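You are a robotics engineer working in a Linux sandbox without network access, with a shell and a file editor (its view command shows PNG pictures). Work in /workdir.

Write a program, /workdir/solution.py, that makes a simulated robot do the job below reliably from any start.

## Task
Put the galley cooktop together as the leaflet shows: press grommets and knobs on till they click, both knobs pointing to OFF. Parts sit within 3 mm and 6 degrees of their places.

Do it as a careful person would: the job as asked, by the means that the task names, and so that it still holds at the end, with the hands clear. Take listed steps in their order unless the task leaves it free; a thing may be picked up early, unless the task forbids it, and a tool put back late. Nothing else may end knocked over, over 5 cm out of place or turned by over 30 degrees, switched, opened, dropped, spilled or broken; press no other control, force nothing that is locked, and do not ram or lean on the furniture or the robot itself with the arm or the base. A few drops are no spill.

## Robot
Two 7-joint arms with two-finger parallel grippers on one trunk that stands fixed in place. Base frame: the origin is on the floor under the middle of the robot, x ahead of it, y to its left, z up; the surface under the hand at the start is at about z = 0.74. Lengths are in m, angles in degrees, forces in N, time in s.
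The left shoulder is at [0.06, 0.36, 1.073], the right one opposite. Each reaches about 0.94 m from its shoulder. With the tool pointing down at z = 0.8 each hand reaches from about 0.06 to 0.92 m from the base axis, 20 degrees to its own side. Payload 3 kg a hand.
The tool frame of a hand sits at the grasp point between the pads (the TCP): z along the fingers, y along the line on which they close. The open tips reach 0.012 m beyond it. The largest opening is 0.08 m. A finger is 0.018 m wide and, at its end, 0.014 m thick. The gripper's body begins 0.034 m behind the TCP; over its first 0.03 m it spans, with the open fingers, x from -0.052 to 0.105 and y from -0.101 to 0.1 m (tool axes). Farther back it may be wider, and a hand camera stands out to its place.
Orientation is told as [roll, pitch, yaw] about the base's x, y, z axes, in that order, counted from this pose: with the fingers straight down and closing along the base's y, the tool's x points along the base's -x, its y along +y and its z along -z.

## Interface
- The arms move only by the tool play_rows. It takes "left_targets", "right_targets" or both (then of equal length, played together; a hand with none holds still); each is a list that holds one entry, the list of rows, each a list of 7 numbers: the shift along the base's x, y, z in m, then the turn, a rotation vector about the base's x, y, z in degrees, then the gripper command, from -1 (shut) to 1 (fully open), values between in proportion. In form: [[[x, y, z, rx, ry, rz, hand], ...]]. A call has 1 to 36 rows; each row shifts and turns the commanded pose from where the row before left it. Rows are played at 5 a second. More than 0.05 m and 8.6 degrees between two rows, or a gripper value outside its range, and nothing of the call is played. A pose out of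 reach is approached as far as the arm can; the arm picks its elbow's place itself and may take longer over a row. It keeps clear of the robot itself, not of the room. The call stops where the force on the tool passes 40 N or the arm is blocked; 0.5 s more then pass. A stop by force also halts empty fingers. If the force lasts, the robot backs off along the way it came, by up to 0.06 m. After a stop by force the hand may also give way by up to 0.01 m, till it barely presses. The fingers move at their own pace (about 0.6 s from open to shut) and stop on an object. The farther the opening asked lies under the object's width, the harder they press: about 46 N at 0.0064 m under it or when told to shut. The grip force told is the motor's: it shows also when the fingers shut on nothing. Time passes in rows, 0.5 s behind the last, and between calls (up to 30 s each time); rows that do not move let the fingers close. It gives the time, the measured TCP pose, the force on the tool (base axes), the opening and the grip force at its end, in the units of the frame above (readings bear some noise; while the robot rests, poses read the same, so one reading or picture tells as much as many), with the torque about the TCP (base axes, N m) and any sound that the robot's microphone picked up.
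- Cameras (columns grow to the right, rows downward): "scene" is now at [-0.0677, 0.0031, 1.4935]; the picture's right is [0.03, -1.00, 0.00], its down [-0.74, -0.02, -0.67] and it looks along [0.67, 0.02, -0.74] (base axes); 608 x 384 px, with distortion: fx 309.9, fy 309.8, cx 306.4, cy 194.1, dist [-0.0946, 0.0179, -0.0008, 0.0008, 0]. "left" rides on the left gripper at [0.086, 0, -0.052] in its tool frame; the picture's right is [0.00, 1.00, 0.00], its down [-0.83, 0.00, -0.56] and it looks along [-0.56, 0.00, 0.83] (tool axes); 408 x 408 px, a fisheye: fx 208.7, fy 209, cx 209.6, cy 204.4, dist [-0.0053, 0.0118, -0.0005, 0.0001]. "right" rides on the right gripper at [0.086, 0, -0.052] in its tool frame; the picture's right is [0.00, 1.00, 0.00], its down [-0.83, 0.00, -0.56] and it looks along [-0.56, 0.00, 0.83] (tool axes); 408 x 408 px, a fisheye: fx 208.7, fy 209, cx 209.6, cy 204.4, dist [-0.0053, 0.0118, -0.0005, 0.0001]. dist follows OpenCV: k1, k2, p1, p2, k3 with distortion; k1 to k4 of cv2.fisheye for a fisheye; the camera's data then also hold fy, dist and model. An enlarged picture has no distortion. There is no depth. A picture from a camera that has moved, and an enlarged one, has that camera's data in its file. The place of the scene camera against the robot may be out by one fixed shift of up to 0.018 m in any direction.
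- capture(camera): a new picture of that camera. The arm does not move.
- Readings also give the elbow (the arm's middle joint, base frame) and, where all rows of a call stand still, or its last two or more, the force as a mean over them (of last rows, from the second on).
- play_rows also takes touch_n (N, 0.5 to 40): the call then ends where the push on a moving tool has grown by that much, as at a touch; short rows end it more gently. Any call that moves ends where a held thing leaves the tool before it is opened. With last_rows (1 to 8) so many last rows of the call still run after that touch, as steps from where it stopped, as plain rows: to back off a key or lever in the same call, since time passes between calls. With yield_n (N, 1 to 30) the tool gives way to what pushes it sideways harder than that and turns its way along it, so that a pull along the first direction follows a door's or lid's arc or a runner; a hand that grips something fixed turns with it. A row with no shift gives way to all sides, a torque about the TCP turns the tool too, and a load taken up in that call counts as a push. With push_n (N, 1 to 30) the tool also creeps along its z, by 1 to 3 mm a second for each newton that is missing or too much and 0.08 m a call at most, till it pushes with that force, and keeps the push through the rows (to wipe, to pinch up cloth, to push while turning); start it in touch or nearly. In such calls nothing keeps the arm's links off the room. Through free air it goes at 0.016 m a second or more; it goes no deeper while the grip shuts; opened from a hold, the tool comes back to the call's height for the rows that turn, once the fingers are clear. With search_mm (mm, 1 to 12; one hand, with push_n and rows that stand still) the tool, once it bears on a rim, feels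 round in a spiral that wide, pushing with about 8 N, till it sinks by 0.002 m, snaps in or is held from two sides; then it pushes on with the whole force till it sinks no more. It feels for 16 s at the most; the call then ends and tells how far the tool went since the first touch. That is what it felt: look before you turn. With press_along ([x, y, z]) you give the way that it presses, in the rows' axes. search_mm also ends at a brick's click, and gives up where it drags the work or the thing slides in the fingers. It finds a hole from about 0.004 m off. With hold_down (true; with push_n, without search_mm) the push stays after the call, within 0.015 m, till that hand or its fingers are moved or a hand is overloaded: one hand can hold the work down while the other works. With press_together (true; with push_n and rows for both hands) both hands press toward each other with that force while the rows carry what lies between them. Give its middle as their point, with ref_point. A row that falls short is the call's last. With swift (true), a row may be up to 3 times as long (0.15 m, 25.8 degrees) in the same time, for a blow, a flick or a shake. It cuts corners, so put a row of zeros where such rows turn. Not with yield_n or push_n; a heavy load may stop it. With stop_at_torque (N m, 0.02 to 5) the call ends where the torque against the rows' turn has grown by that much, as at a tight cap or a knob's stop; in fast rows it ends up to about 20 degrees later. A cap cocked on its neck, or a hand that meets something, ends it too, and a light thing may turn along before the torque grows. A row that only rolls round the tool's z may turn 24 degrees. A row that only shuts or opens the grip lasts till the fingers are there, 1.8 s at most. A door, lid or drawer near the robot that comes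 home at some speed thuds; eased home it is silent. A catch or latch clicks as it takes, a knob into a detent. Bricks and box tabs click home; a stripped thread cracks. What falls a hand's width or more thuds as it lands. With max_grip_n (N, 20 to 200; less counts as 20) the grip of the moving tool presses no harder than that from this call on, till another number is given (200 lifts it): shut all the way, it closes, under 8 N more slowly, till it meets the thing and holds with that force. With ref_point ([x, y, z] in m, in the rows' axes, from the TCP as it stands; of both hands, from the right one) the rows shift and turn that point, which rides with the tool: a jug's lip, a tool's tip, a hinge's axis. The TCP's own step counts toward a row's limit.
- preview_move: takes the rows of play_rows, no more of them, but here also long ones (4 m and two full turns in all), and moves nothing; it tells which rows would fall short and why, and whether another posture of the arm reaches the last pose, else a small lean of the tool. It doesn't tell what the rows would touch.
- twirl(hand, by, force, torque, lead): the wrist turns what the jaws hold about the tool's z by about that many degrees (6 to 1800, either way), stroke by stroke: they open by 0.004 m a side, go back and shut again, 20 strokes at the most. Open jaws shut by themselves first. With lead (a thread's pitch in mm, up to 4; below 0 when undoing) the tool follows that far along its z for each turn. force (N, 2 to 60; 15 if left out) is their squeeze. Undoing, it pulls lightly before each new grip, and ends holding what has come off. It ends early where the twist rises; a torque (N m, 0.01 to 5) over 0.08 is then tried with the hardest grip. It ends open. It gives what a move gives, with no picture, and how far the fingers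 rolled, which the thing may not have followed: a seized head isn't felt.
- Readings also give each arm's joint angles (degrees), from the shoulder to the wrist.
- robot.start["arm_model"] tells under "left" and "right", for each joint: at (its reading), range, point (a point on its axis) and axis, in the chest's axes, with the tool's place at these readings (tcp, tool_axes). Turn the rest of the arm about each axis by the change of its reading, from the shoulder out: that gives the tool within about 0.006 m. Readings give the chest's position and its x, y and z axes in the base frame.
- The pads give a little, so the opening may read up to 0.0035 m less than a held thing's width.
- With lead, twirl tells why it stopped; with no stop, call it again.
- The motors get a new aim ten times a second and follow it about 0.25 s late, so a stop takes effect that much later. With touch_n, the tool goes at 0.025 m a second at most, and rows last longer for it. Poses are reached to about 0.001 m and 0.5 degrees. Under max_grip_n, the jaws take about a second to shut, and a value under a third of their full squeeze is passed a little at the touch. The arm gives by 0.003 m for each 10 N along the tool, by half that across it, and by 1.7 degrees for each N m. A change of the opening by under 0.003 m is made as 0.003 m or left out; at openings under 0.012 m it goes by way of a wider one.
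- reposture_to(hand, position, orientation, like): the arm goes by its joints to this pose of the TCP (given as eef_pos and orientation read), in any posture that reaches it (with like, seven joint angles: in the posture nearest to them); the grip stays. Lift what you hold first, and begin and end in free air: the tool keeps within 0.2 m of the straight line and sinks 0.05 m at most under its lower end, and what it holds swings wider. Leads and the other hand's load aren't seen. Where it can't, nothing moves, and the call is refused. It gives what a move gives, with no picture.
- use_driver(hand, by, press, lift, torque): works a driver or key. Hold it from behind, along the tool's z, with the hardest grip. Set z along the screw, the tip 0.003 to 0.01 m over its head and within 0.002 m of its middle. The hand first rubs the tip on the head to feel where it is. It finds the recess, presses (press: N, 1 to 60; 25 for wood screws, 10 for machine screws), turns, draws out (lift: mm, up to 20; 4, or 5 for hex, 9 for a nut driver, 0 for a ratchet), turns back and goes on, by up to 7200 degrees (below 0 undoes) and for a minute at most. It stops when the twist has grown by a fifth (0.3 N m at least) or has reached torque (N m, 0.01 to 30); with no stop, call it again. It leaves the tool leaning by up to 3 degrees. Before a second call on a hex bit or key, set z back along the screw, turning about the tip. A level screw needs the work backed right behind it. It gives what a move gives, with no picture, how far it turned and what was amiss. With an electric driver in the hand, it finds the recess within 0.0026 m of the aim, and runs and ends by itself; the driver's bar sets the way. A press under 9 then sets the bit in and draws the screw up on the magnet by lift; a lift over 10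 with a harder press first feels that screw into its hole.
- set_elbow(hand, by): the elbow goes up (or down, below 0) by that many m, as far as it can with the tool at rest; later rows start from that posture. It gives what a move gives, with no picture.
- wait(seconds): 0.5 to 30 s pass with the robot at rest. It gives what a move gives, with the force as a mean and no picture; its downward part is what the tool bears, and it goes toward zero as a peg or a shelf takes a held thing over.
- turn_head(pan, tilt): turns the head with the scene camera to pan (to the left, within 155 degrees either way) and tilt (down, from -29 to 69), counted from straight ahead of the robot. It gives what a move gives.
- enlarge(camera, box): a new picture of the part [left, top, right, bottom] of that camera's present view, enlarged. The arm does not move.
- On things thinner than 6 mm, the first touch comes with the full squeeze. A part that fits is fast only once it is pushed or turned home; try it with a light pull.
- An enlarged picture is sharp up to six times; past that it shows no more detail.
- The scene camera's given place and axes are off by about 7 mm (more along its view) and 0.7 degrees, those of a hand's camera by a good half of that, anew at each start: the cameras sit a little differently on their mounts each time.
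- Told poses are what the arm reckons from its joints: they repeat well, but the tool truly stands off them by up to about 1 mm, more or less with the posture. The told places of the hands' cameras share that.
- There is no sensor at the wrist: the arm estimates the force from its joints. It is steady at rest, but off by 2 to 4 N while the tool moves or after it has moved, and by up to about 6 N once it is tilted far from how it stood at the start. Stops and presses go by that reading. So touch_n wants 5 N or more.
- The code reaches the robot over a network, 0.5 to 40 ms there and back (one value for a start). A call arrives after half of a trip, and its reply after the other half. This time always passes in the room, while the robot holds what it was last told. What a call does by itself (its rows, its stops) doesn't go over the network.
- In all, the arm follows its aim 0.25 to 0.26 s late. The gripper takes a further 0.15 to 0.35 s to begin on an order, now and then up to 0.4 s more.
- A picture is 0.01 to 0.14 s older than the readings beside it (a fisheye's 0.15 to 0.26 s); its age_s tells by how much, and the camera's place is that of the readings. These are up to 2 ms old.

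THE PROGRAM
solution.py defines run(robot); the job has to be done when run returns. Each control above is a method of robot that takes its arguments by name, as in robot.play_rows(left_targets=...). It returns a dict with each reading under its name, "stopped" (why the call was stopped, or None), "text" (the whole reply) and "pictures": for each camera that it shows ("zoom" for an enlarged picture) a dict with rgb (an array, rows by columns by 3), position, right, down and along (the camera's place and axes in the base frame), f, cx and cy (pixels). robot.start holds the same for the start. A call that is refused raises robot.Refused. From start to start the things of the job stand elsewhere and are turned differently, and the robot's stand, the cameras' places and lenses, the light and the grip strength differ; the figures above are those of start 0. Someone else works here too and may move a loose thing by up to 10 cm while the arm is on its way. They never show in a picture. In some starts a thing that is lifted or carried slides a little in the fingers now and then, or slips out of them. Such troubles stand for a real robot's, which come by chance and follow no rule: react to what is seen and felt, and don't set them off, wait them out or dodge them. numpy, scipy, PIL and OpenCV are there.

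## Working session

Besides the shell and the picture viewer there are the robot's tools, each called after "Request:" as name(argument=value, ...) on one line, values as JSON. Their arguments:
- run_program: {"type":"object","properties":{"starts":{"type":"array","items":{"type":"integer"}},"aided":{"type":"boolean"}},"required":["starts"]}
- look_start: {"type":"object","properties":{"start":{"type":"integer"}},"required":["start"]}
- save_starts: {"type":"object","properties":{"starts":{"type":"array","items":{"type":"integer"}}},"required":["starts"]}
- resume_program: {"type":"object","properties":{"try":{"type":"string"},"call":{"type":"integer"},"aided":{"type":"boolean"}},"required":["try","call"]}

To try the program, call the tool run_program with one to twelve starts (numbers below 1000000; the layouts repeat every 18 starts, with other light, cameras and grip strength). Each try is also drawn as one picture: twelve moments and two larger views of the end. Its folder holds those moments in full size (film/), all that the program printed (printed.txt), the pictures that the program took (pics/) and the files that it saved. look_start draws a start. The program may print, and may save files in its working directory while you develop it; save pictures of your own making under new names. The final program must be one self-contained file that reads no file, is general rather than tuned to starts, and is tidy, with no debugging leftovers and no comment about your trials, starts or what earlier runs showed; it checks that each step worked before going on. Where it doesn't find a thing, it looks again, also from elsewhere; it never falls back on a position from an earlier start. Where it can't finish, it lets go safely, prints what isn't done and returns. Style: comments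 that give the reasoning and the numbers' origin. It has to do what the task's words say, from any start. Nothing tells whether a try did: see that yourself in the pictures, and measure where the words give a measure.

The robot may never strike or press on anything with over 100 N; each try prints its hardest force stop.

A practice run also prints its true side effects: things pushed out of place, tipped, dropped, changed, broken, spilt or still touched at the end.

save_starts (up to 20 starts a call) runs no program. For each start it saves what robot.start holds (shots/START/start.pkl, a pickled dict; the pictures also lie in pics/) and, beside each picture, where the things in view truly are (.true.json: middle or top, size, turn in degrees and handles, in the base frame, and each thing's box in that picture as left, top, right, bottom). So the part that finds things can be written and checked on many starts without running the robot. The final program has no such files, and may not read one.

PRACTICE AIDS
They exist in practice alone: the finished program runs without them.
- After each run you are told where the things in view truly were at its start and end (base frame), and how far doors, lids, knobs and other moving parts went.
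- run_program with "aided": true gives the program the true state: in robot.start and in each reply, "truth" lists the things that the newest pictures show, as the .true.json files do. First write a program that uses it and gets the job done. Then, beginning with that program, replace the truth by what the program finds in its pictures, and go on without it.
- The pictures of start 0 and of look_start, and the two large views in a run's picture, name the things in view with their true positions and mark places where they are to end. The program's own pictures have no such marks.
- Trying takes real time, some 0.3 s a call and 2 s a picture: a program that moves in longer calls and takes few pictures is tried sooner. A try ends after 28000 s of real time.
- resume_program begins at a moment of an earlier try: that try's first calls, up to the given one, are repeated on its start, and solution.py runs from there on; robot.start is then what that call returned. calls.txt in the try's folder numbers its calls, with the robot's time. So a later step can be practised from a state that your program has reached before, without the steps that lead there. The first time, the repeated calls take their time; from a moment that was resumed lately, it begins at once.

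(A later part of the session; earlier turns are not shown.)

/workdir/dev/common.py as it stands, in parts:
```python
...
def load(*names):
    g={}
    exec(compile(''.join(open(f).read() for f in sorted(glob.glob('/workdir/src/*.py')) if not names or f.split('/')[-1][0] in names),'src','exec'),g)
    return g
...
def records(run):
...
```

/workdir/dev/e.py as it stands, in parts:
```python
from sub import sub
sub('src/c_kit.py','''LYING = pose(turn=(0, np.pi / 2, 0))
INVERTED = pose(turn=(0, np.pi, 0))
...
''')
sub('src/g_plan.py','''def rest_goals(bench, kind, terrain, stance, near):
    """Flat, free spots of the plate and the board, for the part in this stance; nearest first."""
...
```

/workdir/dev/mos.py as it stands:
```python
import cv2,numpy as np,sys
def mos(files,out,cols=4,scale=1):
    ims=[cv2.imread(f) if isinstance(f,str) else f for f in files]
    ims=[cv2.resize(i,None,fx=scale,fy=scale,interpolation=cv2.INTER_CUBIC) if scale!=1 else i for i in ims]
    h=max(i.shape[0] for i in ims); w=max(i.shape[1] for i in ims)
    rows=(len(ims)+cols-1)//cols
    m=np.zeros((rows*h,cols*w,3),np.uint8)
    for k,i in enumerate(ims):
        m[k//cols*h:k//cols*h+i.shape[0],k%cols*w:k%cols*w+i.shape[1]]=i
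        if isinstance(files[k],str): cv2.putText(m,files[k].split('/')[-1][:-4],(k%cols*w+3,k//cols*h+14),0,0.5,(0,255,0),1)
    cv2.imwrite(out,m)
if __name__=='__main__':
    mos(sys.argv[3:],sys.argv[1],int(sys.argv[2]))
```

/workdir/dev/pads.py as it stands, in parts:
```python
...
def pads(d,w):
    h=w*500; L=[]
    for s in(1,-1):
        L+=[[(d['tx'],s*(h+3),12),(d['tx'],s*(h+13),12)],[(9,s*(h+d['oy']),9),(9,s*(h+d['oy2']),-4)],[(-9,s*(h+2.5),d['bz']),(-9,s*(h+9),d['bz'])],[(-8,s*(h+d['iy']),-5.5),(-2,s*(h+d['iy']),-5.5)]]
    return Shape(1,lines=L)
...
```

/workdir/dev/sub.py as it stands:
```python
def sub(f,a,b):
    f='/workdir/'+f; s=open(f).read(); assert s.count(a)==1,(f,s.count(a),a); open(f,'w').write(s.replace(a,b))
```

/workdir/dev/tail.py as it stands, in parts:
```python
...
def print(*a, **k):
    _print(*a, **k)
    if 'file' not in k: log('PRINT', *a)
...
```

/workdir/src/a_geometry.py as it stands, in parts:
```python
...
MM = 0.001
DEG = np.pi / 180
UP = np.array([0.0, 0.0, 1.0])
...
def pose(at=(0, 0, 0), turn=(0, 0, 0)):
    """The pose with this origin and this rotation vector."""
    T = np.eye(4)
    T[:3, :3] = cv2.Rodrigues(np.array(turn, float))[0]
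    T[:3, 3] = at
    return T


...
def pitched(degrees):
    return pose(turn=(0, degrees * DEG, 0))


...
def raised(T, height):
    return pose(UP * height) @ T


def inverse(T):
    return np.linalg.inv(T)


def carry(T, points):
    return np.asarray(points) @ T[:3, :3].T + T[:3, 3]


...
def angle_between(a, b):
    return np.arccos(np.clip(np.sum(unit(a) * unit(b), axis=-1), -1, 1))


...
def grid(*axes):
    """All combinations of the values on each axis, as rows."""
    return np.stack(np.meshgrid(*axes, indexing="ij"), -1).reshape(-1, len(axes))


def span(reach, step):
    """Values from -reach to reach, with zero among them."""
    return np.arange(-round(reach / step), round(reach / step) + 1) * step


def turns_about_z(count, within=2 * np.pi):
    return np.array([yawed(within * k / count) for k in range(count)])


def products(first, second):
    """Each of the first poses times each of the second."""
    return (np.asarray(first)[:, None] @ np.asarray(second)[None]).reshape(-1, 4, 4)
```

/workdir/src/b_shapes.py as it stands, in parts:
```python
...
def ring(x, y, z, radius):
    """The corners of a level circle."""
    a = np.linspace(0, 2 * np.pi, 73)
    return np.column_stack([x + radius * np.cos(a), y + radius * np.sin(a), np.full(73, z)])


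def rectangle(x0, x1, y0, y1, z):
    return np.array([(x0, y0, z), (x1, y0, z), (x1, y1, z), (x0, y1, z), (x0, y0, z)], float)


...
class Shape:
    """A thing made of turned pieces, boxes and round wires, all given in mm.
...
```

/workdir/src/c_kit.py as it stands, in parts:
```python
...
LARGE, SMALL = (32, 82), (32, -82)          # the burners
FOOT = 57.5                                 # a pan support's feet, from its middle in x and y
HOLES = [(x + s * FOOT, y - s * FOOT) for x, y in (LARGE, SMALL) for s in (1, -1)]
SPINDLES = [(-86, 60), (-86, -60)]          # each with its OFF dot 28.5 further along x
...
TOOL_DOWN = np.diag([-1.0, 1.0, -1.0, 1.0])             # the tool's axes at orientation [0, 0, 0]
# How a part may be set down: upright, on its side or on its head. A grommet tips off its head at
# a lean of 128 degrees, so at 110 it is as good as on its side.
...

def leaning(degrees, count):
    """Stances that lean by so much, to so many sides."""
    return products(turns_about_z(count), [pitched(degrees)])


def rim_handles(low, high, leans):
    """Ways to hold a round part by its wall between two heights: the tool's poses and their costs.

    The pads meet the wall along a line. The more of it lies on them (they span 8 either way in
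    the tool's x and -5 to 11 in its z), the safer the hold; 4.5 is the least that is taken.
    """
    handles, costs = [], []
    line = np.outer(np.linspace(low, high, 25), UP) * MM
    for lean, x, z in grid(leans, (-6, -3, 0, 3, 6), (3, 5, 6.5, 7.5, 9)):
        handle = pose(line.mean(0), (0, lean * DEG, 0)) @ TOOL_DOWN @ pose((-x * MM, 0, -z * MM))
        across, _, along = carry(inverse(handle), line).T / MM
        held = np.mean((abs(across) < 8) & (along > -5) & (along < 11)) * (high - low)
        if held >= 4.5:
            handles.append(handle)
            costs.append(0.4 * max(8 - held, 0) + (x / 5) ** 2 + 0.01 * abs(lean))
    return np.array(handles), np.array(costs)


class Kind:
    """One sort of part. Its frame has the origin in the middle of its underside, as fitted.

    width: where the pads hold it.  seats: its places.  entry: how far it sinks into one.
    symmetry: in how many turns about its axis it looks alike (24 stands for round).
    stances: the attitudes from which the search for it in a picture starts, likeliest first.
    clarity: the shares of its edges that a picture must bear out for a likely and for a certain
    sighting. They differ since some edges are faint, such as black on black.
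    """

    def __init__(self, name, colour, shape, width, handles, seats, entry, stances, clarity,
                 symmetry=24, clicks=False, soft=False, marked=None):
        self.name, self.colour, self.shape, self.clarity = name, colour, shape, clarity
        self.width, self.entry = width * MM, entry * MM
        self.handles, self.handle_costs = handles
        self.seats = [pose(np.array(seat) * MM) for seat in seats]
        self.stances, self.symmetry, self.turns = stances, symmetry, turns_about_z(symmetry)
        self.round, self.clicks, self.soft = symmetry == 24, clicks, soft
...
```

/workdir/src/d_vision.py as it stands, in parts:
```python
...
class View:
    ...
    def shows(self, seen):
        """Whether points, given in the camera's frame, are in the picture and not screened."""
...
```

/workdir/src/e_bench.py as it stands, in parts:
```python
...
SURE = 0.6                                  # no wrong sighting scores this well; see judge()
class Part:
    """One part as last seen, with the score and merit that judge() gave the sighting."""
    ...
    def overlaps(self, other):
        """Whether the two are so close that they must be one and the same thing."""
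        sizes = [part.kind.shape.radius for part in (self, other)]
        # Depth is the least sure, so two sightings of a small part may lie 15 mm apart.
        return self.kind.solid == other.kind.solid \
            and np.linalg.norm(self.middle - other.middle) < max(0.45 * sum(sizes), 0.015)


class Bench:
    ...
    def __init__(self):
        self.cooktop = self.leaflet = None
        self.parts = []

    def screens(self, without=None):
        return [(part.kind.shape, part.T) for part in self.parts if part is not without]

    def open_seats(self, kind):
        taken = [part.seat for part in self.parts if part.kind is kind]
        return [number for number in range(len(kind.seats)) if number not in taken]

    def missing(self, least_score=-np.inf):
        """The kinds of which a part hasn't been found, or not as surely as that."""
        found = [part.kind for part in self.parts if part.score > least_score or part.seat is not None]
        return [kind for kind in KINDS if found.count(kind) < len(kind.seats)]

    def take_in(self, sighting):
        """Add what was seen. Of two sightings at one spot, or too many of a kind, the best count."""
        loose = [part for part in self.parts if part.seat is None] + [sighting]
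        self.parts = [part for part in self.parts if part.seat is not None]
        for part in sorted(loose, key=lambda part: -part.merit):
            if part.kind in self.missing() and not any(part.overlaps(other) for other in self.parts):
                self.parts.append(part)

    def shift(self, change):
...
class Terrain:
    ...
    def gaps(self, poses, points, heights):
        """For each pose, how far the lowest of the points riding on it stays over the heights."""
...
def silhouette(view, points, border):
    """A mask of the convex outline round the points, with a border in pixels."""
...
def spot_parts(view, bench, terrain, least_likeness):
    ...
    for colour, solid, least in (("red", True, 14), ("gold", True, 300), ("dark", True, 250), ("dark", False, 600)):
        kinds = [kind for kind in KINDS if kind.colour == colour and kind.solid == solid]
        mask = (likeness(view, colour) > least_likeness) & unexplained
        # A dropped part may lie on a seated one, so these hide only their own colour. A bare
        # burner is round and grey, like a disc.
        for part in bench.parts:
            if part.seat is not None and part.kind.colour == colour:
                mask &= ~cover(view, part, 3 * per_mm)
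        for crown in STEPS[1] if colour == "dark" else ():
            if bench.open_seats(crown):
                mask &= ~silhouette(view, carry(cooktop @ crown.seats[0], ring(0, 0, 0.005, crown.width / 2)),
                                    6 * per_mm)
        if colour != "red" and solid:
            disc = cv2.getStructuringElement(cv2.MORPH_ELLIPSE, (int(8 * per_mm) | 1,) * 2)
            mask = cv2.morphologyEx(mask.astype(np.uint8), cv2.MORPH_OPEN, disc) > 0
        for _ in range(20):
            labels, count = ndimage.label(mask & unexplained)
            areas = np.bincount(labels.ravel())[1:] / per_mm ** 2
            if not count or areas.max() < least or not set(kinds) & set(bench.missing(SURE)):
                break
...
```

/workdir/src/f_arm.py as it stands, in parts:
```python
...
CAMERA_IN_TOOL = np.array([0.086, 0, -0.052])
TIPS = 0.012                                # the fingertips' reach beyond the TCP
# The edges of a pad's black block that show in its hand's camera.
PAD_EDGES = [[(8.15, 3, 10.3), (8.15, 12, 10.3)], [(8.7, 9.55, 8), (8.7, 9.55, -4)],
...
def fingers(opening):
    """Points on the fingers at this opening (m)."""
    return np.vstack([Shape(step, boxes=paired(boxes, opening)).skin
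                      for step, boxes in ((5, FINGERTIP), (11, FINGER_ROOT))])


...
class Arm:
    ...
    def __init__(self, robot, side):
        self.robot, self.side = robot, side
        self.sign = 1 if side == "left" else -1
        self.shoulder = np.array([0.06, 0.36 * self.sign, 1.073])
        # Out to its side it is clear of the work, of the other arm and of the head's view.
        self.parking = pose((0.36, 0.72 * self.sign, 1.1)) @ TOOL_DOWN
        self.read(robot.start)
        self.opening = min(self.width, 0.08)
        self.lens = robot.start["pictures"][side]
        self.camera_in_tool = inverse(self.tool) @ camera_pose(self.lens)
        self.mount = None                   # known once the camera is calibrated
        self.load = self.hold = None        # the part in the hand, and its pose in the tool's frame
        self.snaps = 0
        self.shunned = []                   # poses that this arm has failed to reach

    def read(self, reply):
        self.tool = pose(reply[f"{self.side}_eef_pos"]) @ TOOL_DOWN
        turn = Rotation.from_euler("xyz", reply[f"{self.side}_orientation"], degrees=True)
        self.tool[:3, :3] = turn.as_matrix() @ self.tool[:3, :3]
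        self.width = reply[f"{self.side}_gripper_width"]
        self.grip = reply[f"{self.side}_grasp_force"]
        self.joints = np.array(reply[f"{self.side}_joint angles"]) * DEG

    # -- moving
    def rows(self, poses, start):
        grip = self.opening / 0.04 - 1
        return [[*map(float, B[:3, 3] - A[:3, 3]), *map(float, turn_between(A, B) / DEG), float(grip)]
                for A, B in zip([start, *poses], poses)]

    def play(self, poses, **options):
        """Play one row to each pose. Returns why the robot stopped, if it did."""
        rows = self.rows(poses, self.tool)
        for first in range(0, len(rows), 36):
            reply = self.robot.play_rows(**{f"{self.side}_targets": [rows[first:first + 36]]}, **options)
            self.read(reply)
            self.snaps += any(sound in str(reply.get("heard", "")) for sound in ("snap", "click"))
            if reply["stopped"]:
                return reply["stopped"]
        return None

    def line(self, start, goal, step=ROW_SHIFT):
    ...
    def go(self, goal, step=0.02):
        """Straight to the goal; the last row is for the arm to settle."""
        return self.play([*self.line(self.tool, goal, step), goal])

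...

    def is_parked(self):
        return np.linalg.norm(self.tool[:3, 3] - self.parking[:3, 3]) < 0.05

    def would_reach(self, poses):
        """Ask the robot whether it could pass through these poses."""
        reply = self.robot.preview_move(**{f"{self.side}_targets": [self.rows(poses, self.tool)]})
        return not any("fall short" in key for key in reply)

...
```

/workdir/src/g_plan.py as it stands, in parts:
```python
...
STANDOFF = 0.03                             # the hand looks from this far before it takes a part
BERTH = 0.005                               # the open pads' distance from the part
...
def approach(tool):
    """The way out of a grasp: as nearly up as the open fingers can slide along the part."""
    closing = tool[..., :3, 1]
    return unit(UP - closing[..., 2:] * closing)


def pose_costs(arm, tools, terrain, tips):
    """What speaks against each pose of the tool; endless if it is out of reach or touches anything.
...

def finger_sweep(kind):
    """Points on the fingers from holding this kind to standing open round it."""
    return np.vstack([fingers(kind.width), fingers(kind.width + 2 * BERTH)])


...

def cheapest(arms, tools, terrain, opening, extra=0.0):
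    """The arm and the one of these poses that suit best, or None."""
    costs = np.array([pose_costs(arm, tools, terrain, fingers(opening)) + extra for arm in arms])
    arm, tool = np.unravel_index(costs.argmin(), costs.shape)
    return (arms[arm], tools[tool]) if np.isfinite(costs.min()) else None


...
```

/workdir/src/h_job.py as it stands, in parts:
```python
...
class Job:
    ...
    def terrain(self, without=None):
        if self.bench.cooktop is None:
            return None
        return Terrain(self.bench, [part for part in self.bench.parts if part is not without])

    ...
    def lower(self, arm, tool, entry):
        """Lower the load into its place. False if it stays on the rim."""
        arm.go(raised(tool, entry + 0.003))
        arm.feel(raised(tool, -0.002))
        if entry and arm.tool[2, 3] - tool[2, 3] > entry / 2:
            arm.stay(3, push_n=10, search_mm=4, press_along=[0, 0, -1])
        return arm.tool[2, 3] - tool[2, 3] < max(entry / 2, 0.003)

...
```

```bash
cd /workdir; cp -r src src_014; cd dev; python - <<'E'
from sub import sub
f='src/c_kit.py'
s=open('/workdir/'+f).read()
a=s.index("# How a part may be set down")
new='''

def leaning(degrees, count):
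    """Stances that lean by so much, to so many sides."""
    return products(turns_about_z(count), [pitched(degrees)])


class Grip:
    """A way to hold a part: the width (mm) between the pads, and the tool's poses with their costs."""

    def __init__(self, width, handles, costs):
        self.width, self.handles, self.costs = width * MM, np.array(handles), np.array(costs)


def rim_grip(width, low, high, spins=1):
    """The grip on a round wall between two heights, at any lean.

    The pads meet the wall along a line. The more of it lies on them (they span 8 either way in
    the tool's x and -5 to 11 in its z), the safer the hold; 4.5 is the least that is taken.
    """
    handles, costs = [], []
    line = np.outer(np.linspace(low, high, 25), UP) * MM
    for lean, x, z in grid(np.arange(-170, 181, 10), (-6, -3, 0, 3, 6), (3, 5, 6.5, 7.5, 9)):
        handle = pose(line.mean(0), (0, lean * DEG, 0)) @ TOOL_DOWN @ pose((-x * MM, 0, -z * MM))
        across, _, along = carry(inverse(handle), line).T / MM
        held = np.mean((abs(across) < 8) & (along > -5) & (along < 11)) * (high - low)
        if held >= 4.5:
            handles.append(handle)
            costs.append(0.4 * max(8 - held, 0) + (x / 5) ** 2 + 0.01 * abs(lean))
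    return Grip(width, products(turns_about_z(spins), handles), np.tile(costs, spins))


class Kind:
    """One sort of part. Its frame has the origin in the middle of its underside, as fitted.

    grips: the first is for fitting it, any others only for freeing or turning it.
    seats: its places.  entry: how far it sinks into one.
    stances: the attitudes from which the search for it in a picture starts, likeliest first.
    clarity: the shares of its edges that a picture must bear out for a likely and for a certain
    sighting. They differ since some edges are faint, such as black on black.
    symmetry: in how many turns about its axis it looks alike (24 stands for round).
    lying: the leans at which it stays on its side when let go.
    """

    def __init__(self, name, colour, shape, grips, seats, entry, stances, clarity,
                 symmetry=24, lying=(90, -90), clicks=False, soft=False, marked=None):
        self.name, self.colour, self.shape, self.grips = name, colour, shape, grips
        self.seats, self.entry = [pose(np.array(seat) * MM) for seat in seats], entry * MM
        self.stances, self.clarity, self.turns = stances, clarity, turns_about_z(symmetry)
        # How it may be set down: upright, on its side or on its head.
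        self.resting = [[pitched(0)], [pitched(lean) for lean in lying], [pitched(180)]]
        self.round, self.clicks, self.soft = symmetry == 24, clicks, soft
        self.solid, self.height = bool(shape.lathes), shape.skin[:, 2].max()
        # The points at which its colour shows.
        self.marked = shape.skin[::len(shape.skin) // 80] if marked is None else np.array(marked) * MM


ROUND_STANCES = [[np.eye(4)], leaning(22, 8), [*leaning(45, 8), pitched(180)],
                 [*leaning(68, 12), *leaning(90, 12), *leaning(158, 8)]]


def crown(size, burner, radius, spigot, recess):
    shape = Shape(2, [(0, 0, [(0, spigot - 1), (1, spigot), (9, spigot), (9.01, radius), (21, radius)],
                       [(14, recess), (20, recess), (21, recess + 1)])])
    return Kind(f"{size} burner crown", "gold", shape, [rim_grip(2 * radius, 9, 21)],
                [(*burner, 2)], 9, ROUND_STANCES, (0.42, 0.54))


def disc(size, burner, radius, spigot):
    shape = Shape(2, [(0, 0, [(0, spigot - 1), (1, spigot), (5.9, spigot), (5.91, radius),
                              (13.1, radius), (15, 0)], None)])
    return Kind(f"{size} burner disc", "dark", shape, [rim_grip(2 * radius, 6, 13)],
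                [(*burner, 17)], 6, ROUND_STANCES, (0.56, 0.74))


def grommet():
    shape = Shape(1, [(0, 0, [(0, 3.7), (0.8, 4.6), (8, 4.6), (8.01, 8.5), (18, 8.5)],
                       [(9, 3.4), (16.5, 3.4), (18, 5)])])
    stances = [[np.eye(4)], [*leaning(84, 12), *leaning(25, 6), pitched(180)],
               [*leaning(55, 10), *leaning(115, 10), *leaning(150, 6)]]
    # One that lies close along an edge is pulled clear by its ends; its stem may have sunk by 13 degrees.
    by_ends = [pose((0, 0, 0.009), (angle * DEG, 0, 0)) @ pitched(90) @ pose((-x * MM, 0, -z * MM))
               for angle, x, z in grid((-103, -90, -77, 77, 90, 103), (-6, -3, 0, 3, 6), (6, 7.5, 9))]
    grips = [rim_grip(17, 8, 18), Grip(18, by_ends, np.full(len(by_ends), 3))]
    # It tips off its head at a lean of 128 degrees, so 110 is as good as on its side.
    return Kind("grommet", "red", shape, grips, [(x, y, -8) for x, y in HOLES], 8, stances, (0.45, 0.72),
                lying=(90, -90, 110, -110), clicks=True, soft=True)


def pan_support():
    """A square wire frame on four posts, with four fingers that rise from it and point inward."""
    quarter = [((FOOT, FOOT, 1.2), (FOOT, FOOT, 22), 2.7), ((FOOT, 3 - FOOT, 24.6), (FOOT, FOOT - 3, 24.6), 2.75),
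               ((FOOT, 0, 28), (FOOT, 0, 39), 2.65), ((FOOT - 5, 0, 43.6), (18, 0, 43.6), 2.65)]
    wires = [(carry(turn, a), carry(turn, b), radius) for turn in turns_about_z(4) for a, b, radius in quarter]
    shape = Shape(3, wires=wires)
    # It is held by a finger's tip, near its weight, and with the camera outside, to see it whole.
    leans = np.array([0, -15, 15, -30, 30])
    handles = [pose((-0.029, 0, 0.0436), (0, lean * DEG, 0)) @ TOOL_DOWN @ pose((0, 0, -0.005)) for lean in leans]
    # Dropped over the plate's edge, it leans there by up to 30 degrees.
    stances = [turns_about_z(15, np.pi / 2),
               *(products(leaning(degrees, 8), turns_about_z(10, np.pi / 2)) for degrees in (12, 26))]
    return Kind("pan support", "dark", shape, [Grip(6, handles, abs(leans) / 15)],
                [(*LARGE, 0), (*SMALL, 0)], 10, stances, (0.55, 0.76), symmetry=4,
                marked=np.vstack([points for points, _, _ in shape.wires])[::3] / MM)


def bezel():
    shape = Shape(2, [(0, 0, [(0, 22), (7, 22), (8, 21)], [(0, 8.5), (8, 8.5)])])
    stances = [*ROUND_STANCES[:2], leaning(45, 8), [*leaning(68, 12), *leaning(89, 12)]]
    return Kind("bezel", "dark", shape, [rim_grip(44, 0, 7.5)], [(x, y, 0) for x, y in SPINDLES], 9,
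                stances, (0.58, 0.75), marked=ring(0, 0, 8, 15))


def knob():
    """A skirt with a fin on it. The fin's red stripe points along x, which is OFF when seated."""
    # The fin is 26 high, but its edges are rounded and show a millimetre lower.
    fin = [rectangle(-15.6, 15.6, -5.9, 5.9, 25), rectangle(2, 14.7, -1.65, 1.65, 26),
           *[[(x, y, 14), (x, y, 25)] for x, y in grid((-15.6, 15.6), (-5.9, 5.9))]]
    shape = Shape(1.5, [(0, 0, [(0, 17), (12, 17), (13, 16)], None)],
                  [((-15.6, -5.9, 12), (15.6, 5.9, 25))], lines=fin)
    # Held by its fin it points just where the hand does. The fingertips stay 2 over the skirt.
    leans = np.tile(span(30, 10), 2)
    by_fin = [pose((0, 0, 0.015 + 0.009 * abs(np.sin(lean * DEG))), (0, lean * DEG, 0)) @ TOOL_DOWN
              @ pose((0, 0, -TIPS)) for lean in span(30, 10)]
    grips = [Grip(12, products(turns_about_z(2), by_fin), abs(leans) / 20), rim_grip(34, 0, 12, spins=24)]
    stances = [turns_about_z(18), products(leaning(24, 6), turns_about_z(12)),
               products([*leaning(55, 10), *leaning(95, 12)], turns_about_z(8))]
    return Kind("knob", "red", shape, grips, [(x, y, 9) for x, y in SPINDLES], 11, stances, (0.5, 0.66),
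                symmetry=1, clicks=True, marked=[(x, 0, 26) for x in range(4, 14)])


CROWNS = [crown("large", LARGE, 29, 12.5, 18), crown("small", SMALL, 22, 8.5, 13)]
# The leaflet's steps 2 to 7; its step 1 is the body, which already stands on the board.
STEPS = [[grommet()], CROWNS, [disc("large", LARGE, 29, 17.5), disc("small", SMALL, 22, 12.5)],
         [pan_support()], [bezel()], [knob()]]
KINDS = [kind for step in STEPS for kind in step]


'''
s=s[:a]+"TIPS = 0.012                                            # the fingertips' reach beyond the TCP\n"+new
open('/workdir/'+f,'w').write(s)
sub('src/f_arm.py',"TIPS = 0.012                                # the fingertips' reach beyond the TCP\n","")
sub('src/e_bench.py',"for crown in STEPS[1] if","for crown in CROWNS if")
sub('src/e_bench.py',"""                mask &= ~silhouette(view, carry(cooktop @ crown.seats[0], ring(0, 0, 0.005, crown.width / 2)),
                                    6 * per_mm)""","""                burner = ring(0, 0, 0.005, crown.grips[0].width / 2)
                mask &= ~silhouette(view, carry(cooktop @ crown.seats[0], burner), 6 * per_mm)""")
E
export OMP_NUM_THREADS=1; python - <<'E'
from common import *
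g=load(); globals().update(g)
for k in KINDS: print(k.name,[len(x.handles) for x in k.grips],[len(s) for s in k.stances],k.shape.skin[:,2].min(),k.height,k.shape.middle)
R=records('014_start53')
for i,(n,kw,r) in enumerate(R):
    if n=='preview_move' and any('short' in k for k in r): print({k:v for k,v in r.items() if k!='text'}); break
for run,c in (('014_start39',121),('014_start48',50)):
    R=records(run)
    for i in (c-1,c,c+1): print(run,i,{k:v for k,v in R[i][2].items() if k.endswith(('width','grasp_force','stopped'))},[v[0][-1][-1] for k,v in R[i][1].items() if 'targets' in k])
E
```

```text
grommet [900, 90] [1, 19, 26] 0.0 0.018000000000000002 [-1.09980405e-05  2.18106783e-14  9.00000000e-03]
large burner crown [900] [1, 8, 9, 32] 0.0 0.021 [-2.18357423e-05 -2.18089435e-14  1.05000000e-02]
small burner crown [900] [1, 8, 9, 32] 0.0 0.021 [-2.18490509e-05  2.18089435e-14  1.05000000e-02]
large burner disc [900] [1, 8, 9, 32] 0.0 0.015 [-2.18357423e-05 -2.18089435e-14  7.50000000e-03]
small burner disc [900] [1, 8, 9, 32] 0.0 0.015 [-2.18490509e-05  2.18089435e-14  7.50000000e-03]
pan support [5] [15, 80, 80] -1.428571435714305e-05 0.04625 [-3.46944695e-18 -3.46944695e-18  2.31178571e-02]
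bezel [900] [1, 8, 8, 24] 0.0 0.008 [-2.18490509e-05  2.18089435e-14  4.00000000e-03]
knob [14, 21600] [18, 72, 176] 0.0 0.025 [-1.64099625e-05 -2.18106783e-14  1.30000000e-02]
{'stopped': None, 'left hand would fall short': 'row 8 (row 8: the arm would meet the other arm; short by 0.01 m and 1.0 degrees; no clear posture reaches the last pose from here; it does with the tool turned by [-9.0, 12.0, 0.0] degrees about the base axes)', 'truth': [{'name': 'pan support', 'centre': [0.442, 0.162, 0.821], 'size': [0.122, 0.122, 0.047], 'yaw': 0.0, 'tilt': 0, 'foot_top_z': [0.797, 0.844]}, {'name': 'pan support', 'centre': [0.442, -0.001, 0.821], 'size': [0.122, 0.122, 0.047], 'yaw': 0.0, 'tilt': 0, 'foot_top_z': [0.797, 0.844]}, {'name': 'large burner crown', 'centre': [0.442, 0.162, 0.809], 'size': [0.058, 0.058, 0.021], 'yaw': -127.0, 'tilt': 0, 'foot_top_z': [0.799, 0.82]}, {'name': 'large burner disc', 'centre': [0.442, 0.162, 0.821], 'size': [0.058, 0.058, 0.015], 'yaw': -12.0, 'tilt': 0, 'foot_top_z': [0.814, 0.829]}, {'name': 'small burner crown', 'centre': [0.442, -0.002, 0.809], 'size': [0.044, 0.044, 0.021], 'yaw': -31.0, 'tilt': 0, 'foot_top_z': [0.799, 0.82]}, {'name': 'small burner disc', 'centre': [0.442, -0.002, 0.821], 'size': [0.044, 0.044, 0.015], 'yaw': -156.0, 'tilt': 0, 'foot_top_z': [0.814, 0.829]}, {'name': 'knob bezel', 'centre': [0.324, 0.14, 0.801], 'size': [0.044, 0.044, 0.008], 'yaw': 146.0, 'tilt': 0, 'foot_top_z': [0.797, 0.805]}, {'name': 'knob bezel', 'centre': [0.249, -0.353, 0.75], 'size': [0.044, 0.044, 0.008], 'yaw': 25.0, 'tilt': 17, 'foot_top_z': [0.739, 0.762]}, {'name': 'rubber grommet', 'centre': [0.499, 0.105, 0.798], 'size': [0.017, 0.017, 0.018], 'yaw': -146.0, 'tilt': 0, 'foot_top_z': [0.789, 0.807]}, {'name': 'rubber grommet', 'centre':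 [0.499, -0.059, 0.798], 'size': [0.017, 0.017, 0.018], 'yaw': -29.0, 'tilt': 0, 'foot_top_z': [0.789, 0.807]}, {'name': 'rubber grommet', 'centre': [0.384, 0.22, 0.798], 'size': [0.017, 0.017, 0.018], 'yaw': 89.0, 'tilt': 0, 'foot_top_z': [0.789, 0.807]}, {'name': 'rubber grommet', 'centre': [0.384, 0.056, 0.798], 'size': [0.017, 0.017, 0.018], 'yaw': 76.0, 'tilt': 0, 'foot_top_z': [0.789, 0.807]}, {'name': 'cooktop knob', 'centre': [0.244, 0.096, 0.758], 'size': [0.034, 0.034, 0.026], 'yaw': -88.0, 'tilt': 22, 'foot_top_z': [0.74, 0.777]}, {'name': 'cooktop knob', 'centre': [0.274, -0.25, 0.762], 'size': [0.034, 0.034, 0.026], 'yaw': -116.0, 'tilt': 0, 'foot_top_z': [0.749, 0.775]}], 'pictures': {}}
014_start39 120 {'stopped': None, 'left_gripper_width': 0.06, 'left_grasp_force': 0.1, 'right_gripper_width': 0.027, 'right_grasp_force': 0.1} [-0.32499999999999996]
014_start39 121 {'stopped': 'stopped in row 2 (right hand): the held thing left the tool; the commanded pose is now the measured one', 'left_gripper_width': 0.06, 'left_grasp_force': 0.0, 'right_gripper_width': 0.0148, 'right_grasp_force': 4.8} [-0.625]
014_start39 122 {'stopped': None, 'left_gripper_width': 0.06, 'left_grasp_force': 0.0, 'right_gripper_width': 0.0148, 'right_grasp_force': 5.6} [-0.625]
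014_start48 49 {'stopped': None, 'left_gripper_width': 0.0599, 'left_grasp_force': 0.0, 'right_gripper_width': 0.027, 'right_grasp_force': 0.1} [-0.32499999999999996]
014_start48 50 {'stopped': 'stopped in row 2 (right hand): the held thing left the tool; the commanded pose is now the measured one', 'left_gripper_width': 0.0599, 'left_grasp_force': 0.1, 'right_gripper_width': 0.0149, 'right_grasp_force': 5.1} [-0.625]
014_start48 51 {'stopped': None, 'left_gripper_width': 0.0599, 'left_grasp_force': 0.1, 'right_gripper_width': 0.0164, 'right_grasp_force': 10.5} [-0.625]
```

```bash
cd /workdir/dev; python - <<'E'
from sub import sub
f='src/g_plan.py'
s=open('/workdir/'+f).read()
a,b=s.index("def finger_sweep(kind):"),s.index("def cheapest(")
new='''def finger_sweep(grip):
    """Points on the fingers from holding a part to standing open round it."""
    return np.vstack([fingers(grip.width), fingers(grip.width + 2 * BERTH)])


def grasps(arm, part, grip, terrain):
    """For each of the grip's handles the best pose to take the part by it, and its cost."""
    turns, tips = part.kind.turns, finger_sweep(grip)
    tools = products(part.T @ turns, grip.handles)
    costs = pose_costs(arm, tools, terrain, tips)
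    alive = np.flatnonzero(np.isfinite(costs))
    before = tools[alive].copy()
    before[:, :3, 3] += approach(before) * 0.012
    costs[alive[terrain.gaps(before, tips, terrain.tight) < 0.0004]] = np.inf
    # The camera should have a clear view of the part from where the hand waits.
    before[:, :3, 3] += approach(before) * (STANDOFF - 0.012)
    sight = np.linspace(CAMERA_IN_TOOL, (0, 0, 0.005 + STANDOFF), 25)[:-3]
    costs[alive] += 2.0 * (terrain.gaps(before, sight, terrain.tight) < 0)
    costs = costs.reshape(len(turns), -1) + grip.costs
    best = costs.argmin(0), np.arange(len(grip.handles))
    return tools.reshape(len(turns), -1, 4, 4)[best], costs[best]


class Goal:
    """A place for a part: a seat, or a spot to rest it on. All of poses will do for it."""

    def __init__(self, poses, cost=0.0, seat=None):
        self.poses, self.cost, self.seat = poses, cost, seat


def seat_goals(bench, kind):
    return [Goal(bench.cooktop @ kind.seats[number] @ kind.turns, seat=number) for number in bench.open_seats(kind)]


def rest_goals(bench, kind, terrain, stances, near):
    """Flat, free spots of the plate and the board, for the part in these stances; nearest first."""
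    stances = [pose((*-carry(T, kind.shape.middle)[:2], 0.0005 - carry(T, kind.shape.skin)[:, 2].min())) @ T
               for T in stances]
    radius = np.linalg.norm(carry(stances[-1], kind.shape.skin)[:, :2], axis=1).max() + 0.012
    patch = np.vstack([ring(0, 0, 0, r)[::3] for r in np.linspace(0, radius, int(radius / 0.004) + 1)])
    spots = []
    for x, y in grid(span(0.15, 0.03), span(0.42, 0.03)):
        cells = terrain.cells(x + patch[:, 0], y + patch[:, 1])
        floor = terrain.ground[cells].min()
        if terrain.tight[cells].max() < floor + 0.001 \\
                and np.linalg.norm(np.array(HOLES) * MM - (x, y), axis=1).min() > radius + 0.006:
            spots.append(bench.cooktop @ pose((x, y, floor)))
    spots.sort(key=lambda spot: np.linalg.norm((spot[:3, 3] - near)[:2]))
    poses = products(turns_about_z(12), stances)
    return [Goal(spot @ poses, 3 * np.linalg.norm((spot[:3, 3] - near)[:2])) for spot in spots]


def placings(arm, grip, handles, goal, terrain, drop=0.0):
    """For each handle the best of the goal's poses for the part, and its cost.

    drop is how far short of its place the part may be let go, if the fingertips come down first.
    """
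    tools = raised(products(goal.poses, handles), drop)
    costs = pose_costs(arm, tools, terrain, finger_sweep(grip)) + goal.cost
    if goal.seat is not None:
        # A camera that is tipped down toward the plate can't tell where a seat is.
        costs += 30 * np.minimum(tools[:, 2, 0], 0) ** 2
    costs = costs.reshape(len(goal.poses), -1)
    return goal.poses[costs.argmin(0)], costs.min(0)


class Plan:
    """The arm takes the part with its tool at grasp and brings the part to target, a pose of the goal."""

    def __init__(self, cost, arm, grip, handle, grasp, goal, target):
        self.cost, self.arm, self.grip, self.handle, self.grasp = cost, arm, grip, handle, grasp
        self.goal, self.target = goal, target


def plans_to(goals, arms, part, grips, terrain):
    """The best plan for each goal and arm, best first, with the first of the grips that has any."""
    plans = []
    for grip in grips:
        for arm in arms:
            tools, costs = grasps(arm, part, grip, terrain)
            usable = np.argsort(costs)[:min(np.isfinite(costs).sum(), 600)]
            for goal in goals if len(usable) else ():
                targets, more = placings(arm, grip, grip.handles[usable], goal, terrain)
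                k = np.argmin(costs[usable] + more)
                if np.isfinite(more[k]):
                    plans.append(Plan(costs[usable[k]] + more[k], arm, grip, grip.handles[usable[k]],
                                      tools[usable[k]], goal, targets[k]))
        if plans:
            break
    return sorted(plans, key=lambda plan: plan.cost)


def plan_for(part, arms, bench, terrain, may_shift=True):
    """The next move that brings this part nearer to a seat, or None.

    Where no hand can take it there at once, it is rested on the way. A hand that leans one way
    as it takes a part and the other way as it sets it down turns it by a quarter; so one on its
    head is laid on its side, and one on its side stood up. Failing that it is only shifted: into
    the open, or to where the other hand reaches it.
    """
    kind = part.kind
    plans = plans_to(seat_goals(bench, kind), arms, part, kind.grips[:1], terrain)
    if plans:
        return plans[0]
    quarters, fallback = round(angle_between(part.T[:3, 2], UP) / (90 * DEG)), None
    for stance in range(max(quarters - 1, 0), quarters + may_shift):
        rests = rest_goals(bench, kind, terrain, kind.resting[stance], carry(bench.cooktop, (-0.06, 0, 0)))
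        for first in range(0, min(len(rests), 80), 20):
            for plan in plans_to(rests[first:first + 20], arms, part, kind.grips, terrain)[:3]:
                # Off its head is a gain in any case; other moves should leave a way to go on.
                if (quarters, stance) == (2, 1) or plan_for(Part(kind, plan.target), arms, bench, terrain, False):
                    return plan
                fallback = fallback or plan
    return fallback if may_shift else None


def rest_for_load(arm, bench, terrain):
    """A pose in which to rest the part in the hand as it is now held, or None."""
    kind = arm.load.kind
    for stances in kind.resting:
        for goal in rest_goals(bench, kind, terrain, stances, arm.tool[:3, 3]):
            targets, costs = placings(arm, arm.grip, [inverse(arm.hold)], goal, terrain, drop=0.008)
            if np.isfinite(costs[0]):
                return targets[0]
    return None


'''
open('/workdir/'+f,'w').write(s[:a]+new+s[b:])

f='src/f_arm.py'
sub(f,"""        self.load = self.hold = None        # the part in the hand, and its pose in the tool's frame
""","""        # The part in the hand, its pose in the tool's frame, and the grip by which it is held.
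        self.load = self.hold = self.grip = None
""")
sub(f,"""        self.grip = reply[f"{self.side}_grasp_force"]
""","""        self.squeeze = reply[f"{self.side}_grasp_force"]
        self.force = np.linalg.norm(reply[f"{self.side}_contact_force"])
""")
sub(f,"""        self.joints = np.array(reply[f"{self.side}_joint angles"]) * DEG
""","")
sub(f,"""            if reply["stopped"]:
                return reply["stopped"]
        return None
""","""            stop = reply["stopped"] or next((key for key in reply if "out of reach" in key), None)
            if stop:
                return stop
        return None
""")
sub(f,"""    def is_parked(self):""","""    def grips(self, grip):
        \"\"\"Whether something of the grip's width is between the pads. Empty, the squeeze reads 0.1 N.\"\"\"
        return abs(self.width - grip.width) < 0.004 and self.squeeze > 0.7

    def is_parked(self):""")
sub(f,"""        reply = self.robot.preview_move(**{f"{self.side}_targets": [self.rows(poses, self.tool)]})
""","""        poses = poses[::-(len(poses) // 36 + 1)][::-1]
        reply = self.robot.preview_move(**{f"{self.side}_targets": [self.rows(poses, self.tool)]})
""")

f='src/e_bench.py'
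sub(f,"""        self.parts = []

    def screens""","""        self.parts = []
        self.blanks = []                    # sightings that a close look didn't bear out

    def screens""")
sub(f,"""        loose = [part for part in self.parts if part.seat is None] + [sighting]
        self.parts = [part for part in self.parts if part.seat is not None]
        for part in sorted(loose, key=lambda part: -part.merit):
            if part.kind in self.missing() and not any(part.overlaps(other) for other in self.parts):
                self.parts.append(part)
""","""        if sighting.score < SURE and any(blank.kind is sighting.kind and blank.overlaps(sighting)
                                         for blank in self.blanks):
            return
        loose = [part for part in self.parts if part.seat is None] + [sighting]
        self.parts = [part for part in self.parts if part.seat is not None]
        for part in sorted(loose, key=lambda part: (part.score < SURE, -part.merit)):
            if part.kind in self.missing() and not any(part.overlaps(other) for other in self.parts):
                self.parts.append(part)

    def forget(self, part):
        self.parts.remove(part)
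        self.blanks.append(part)
""")
E
sed -n '/^def recognise/,/^def squared_up/p' ../src/e_bench.py | head -5
```

```text
def recognise(kind, view, pixel, floor, reach, guess=None):
    """The best pose for a part that stands on the floor (a height) within reach (m) of a pixel.

    Returns (score, merit, pose), as judge() rates it.
    """
```

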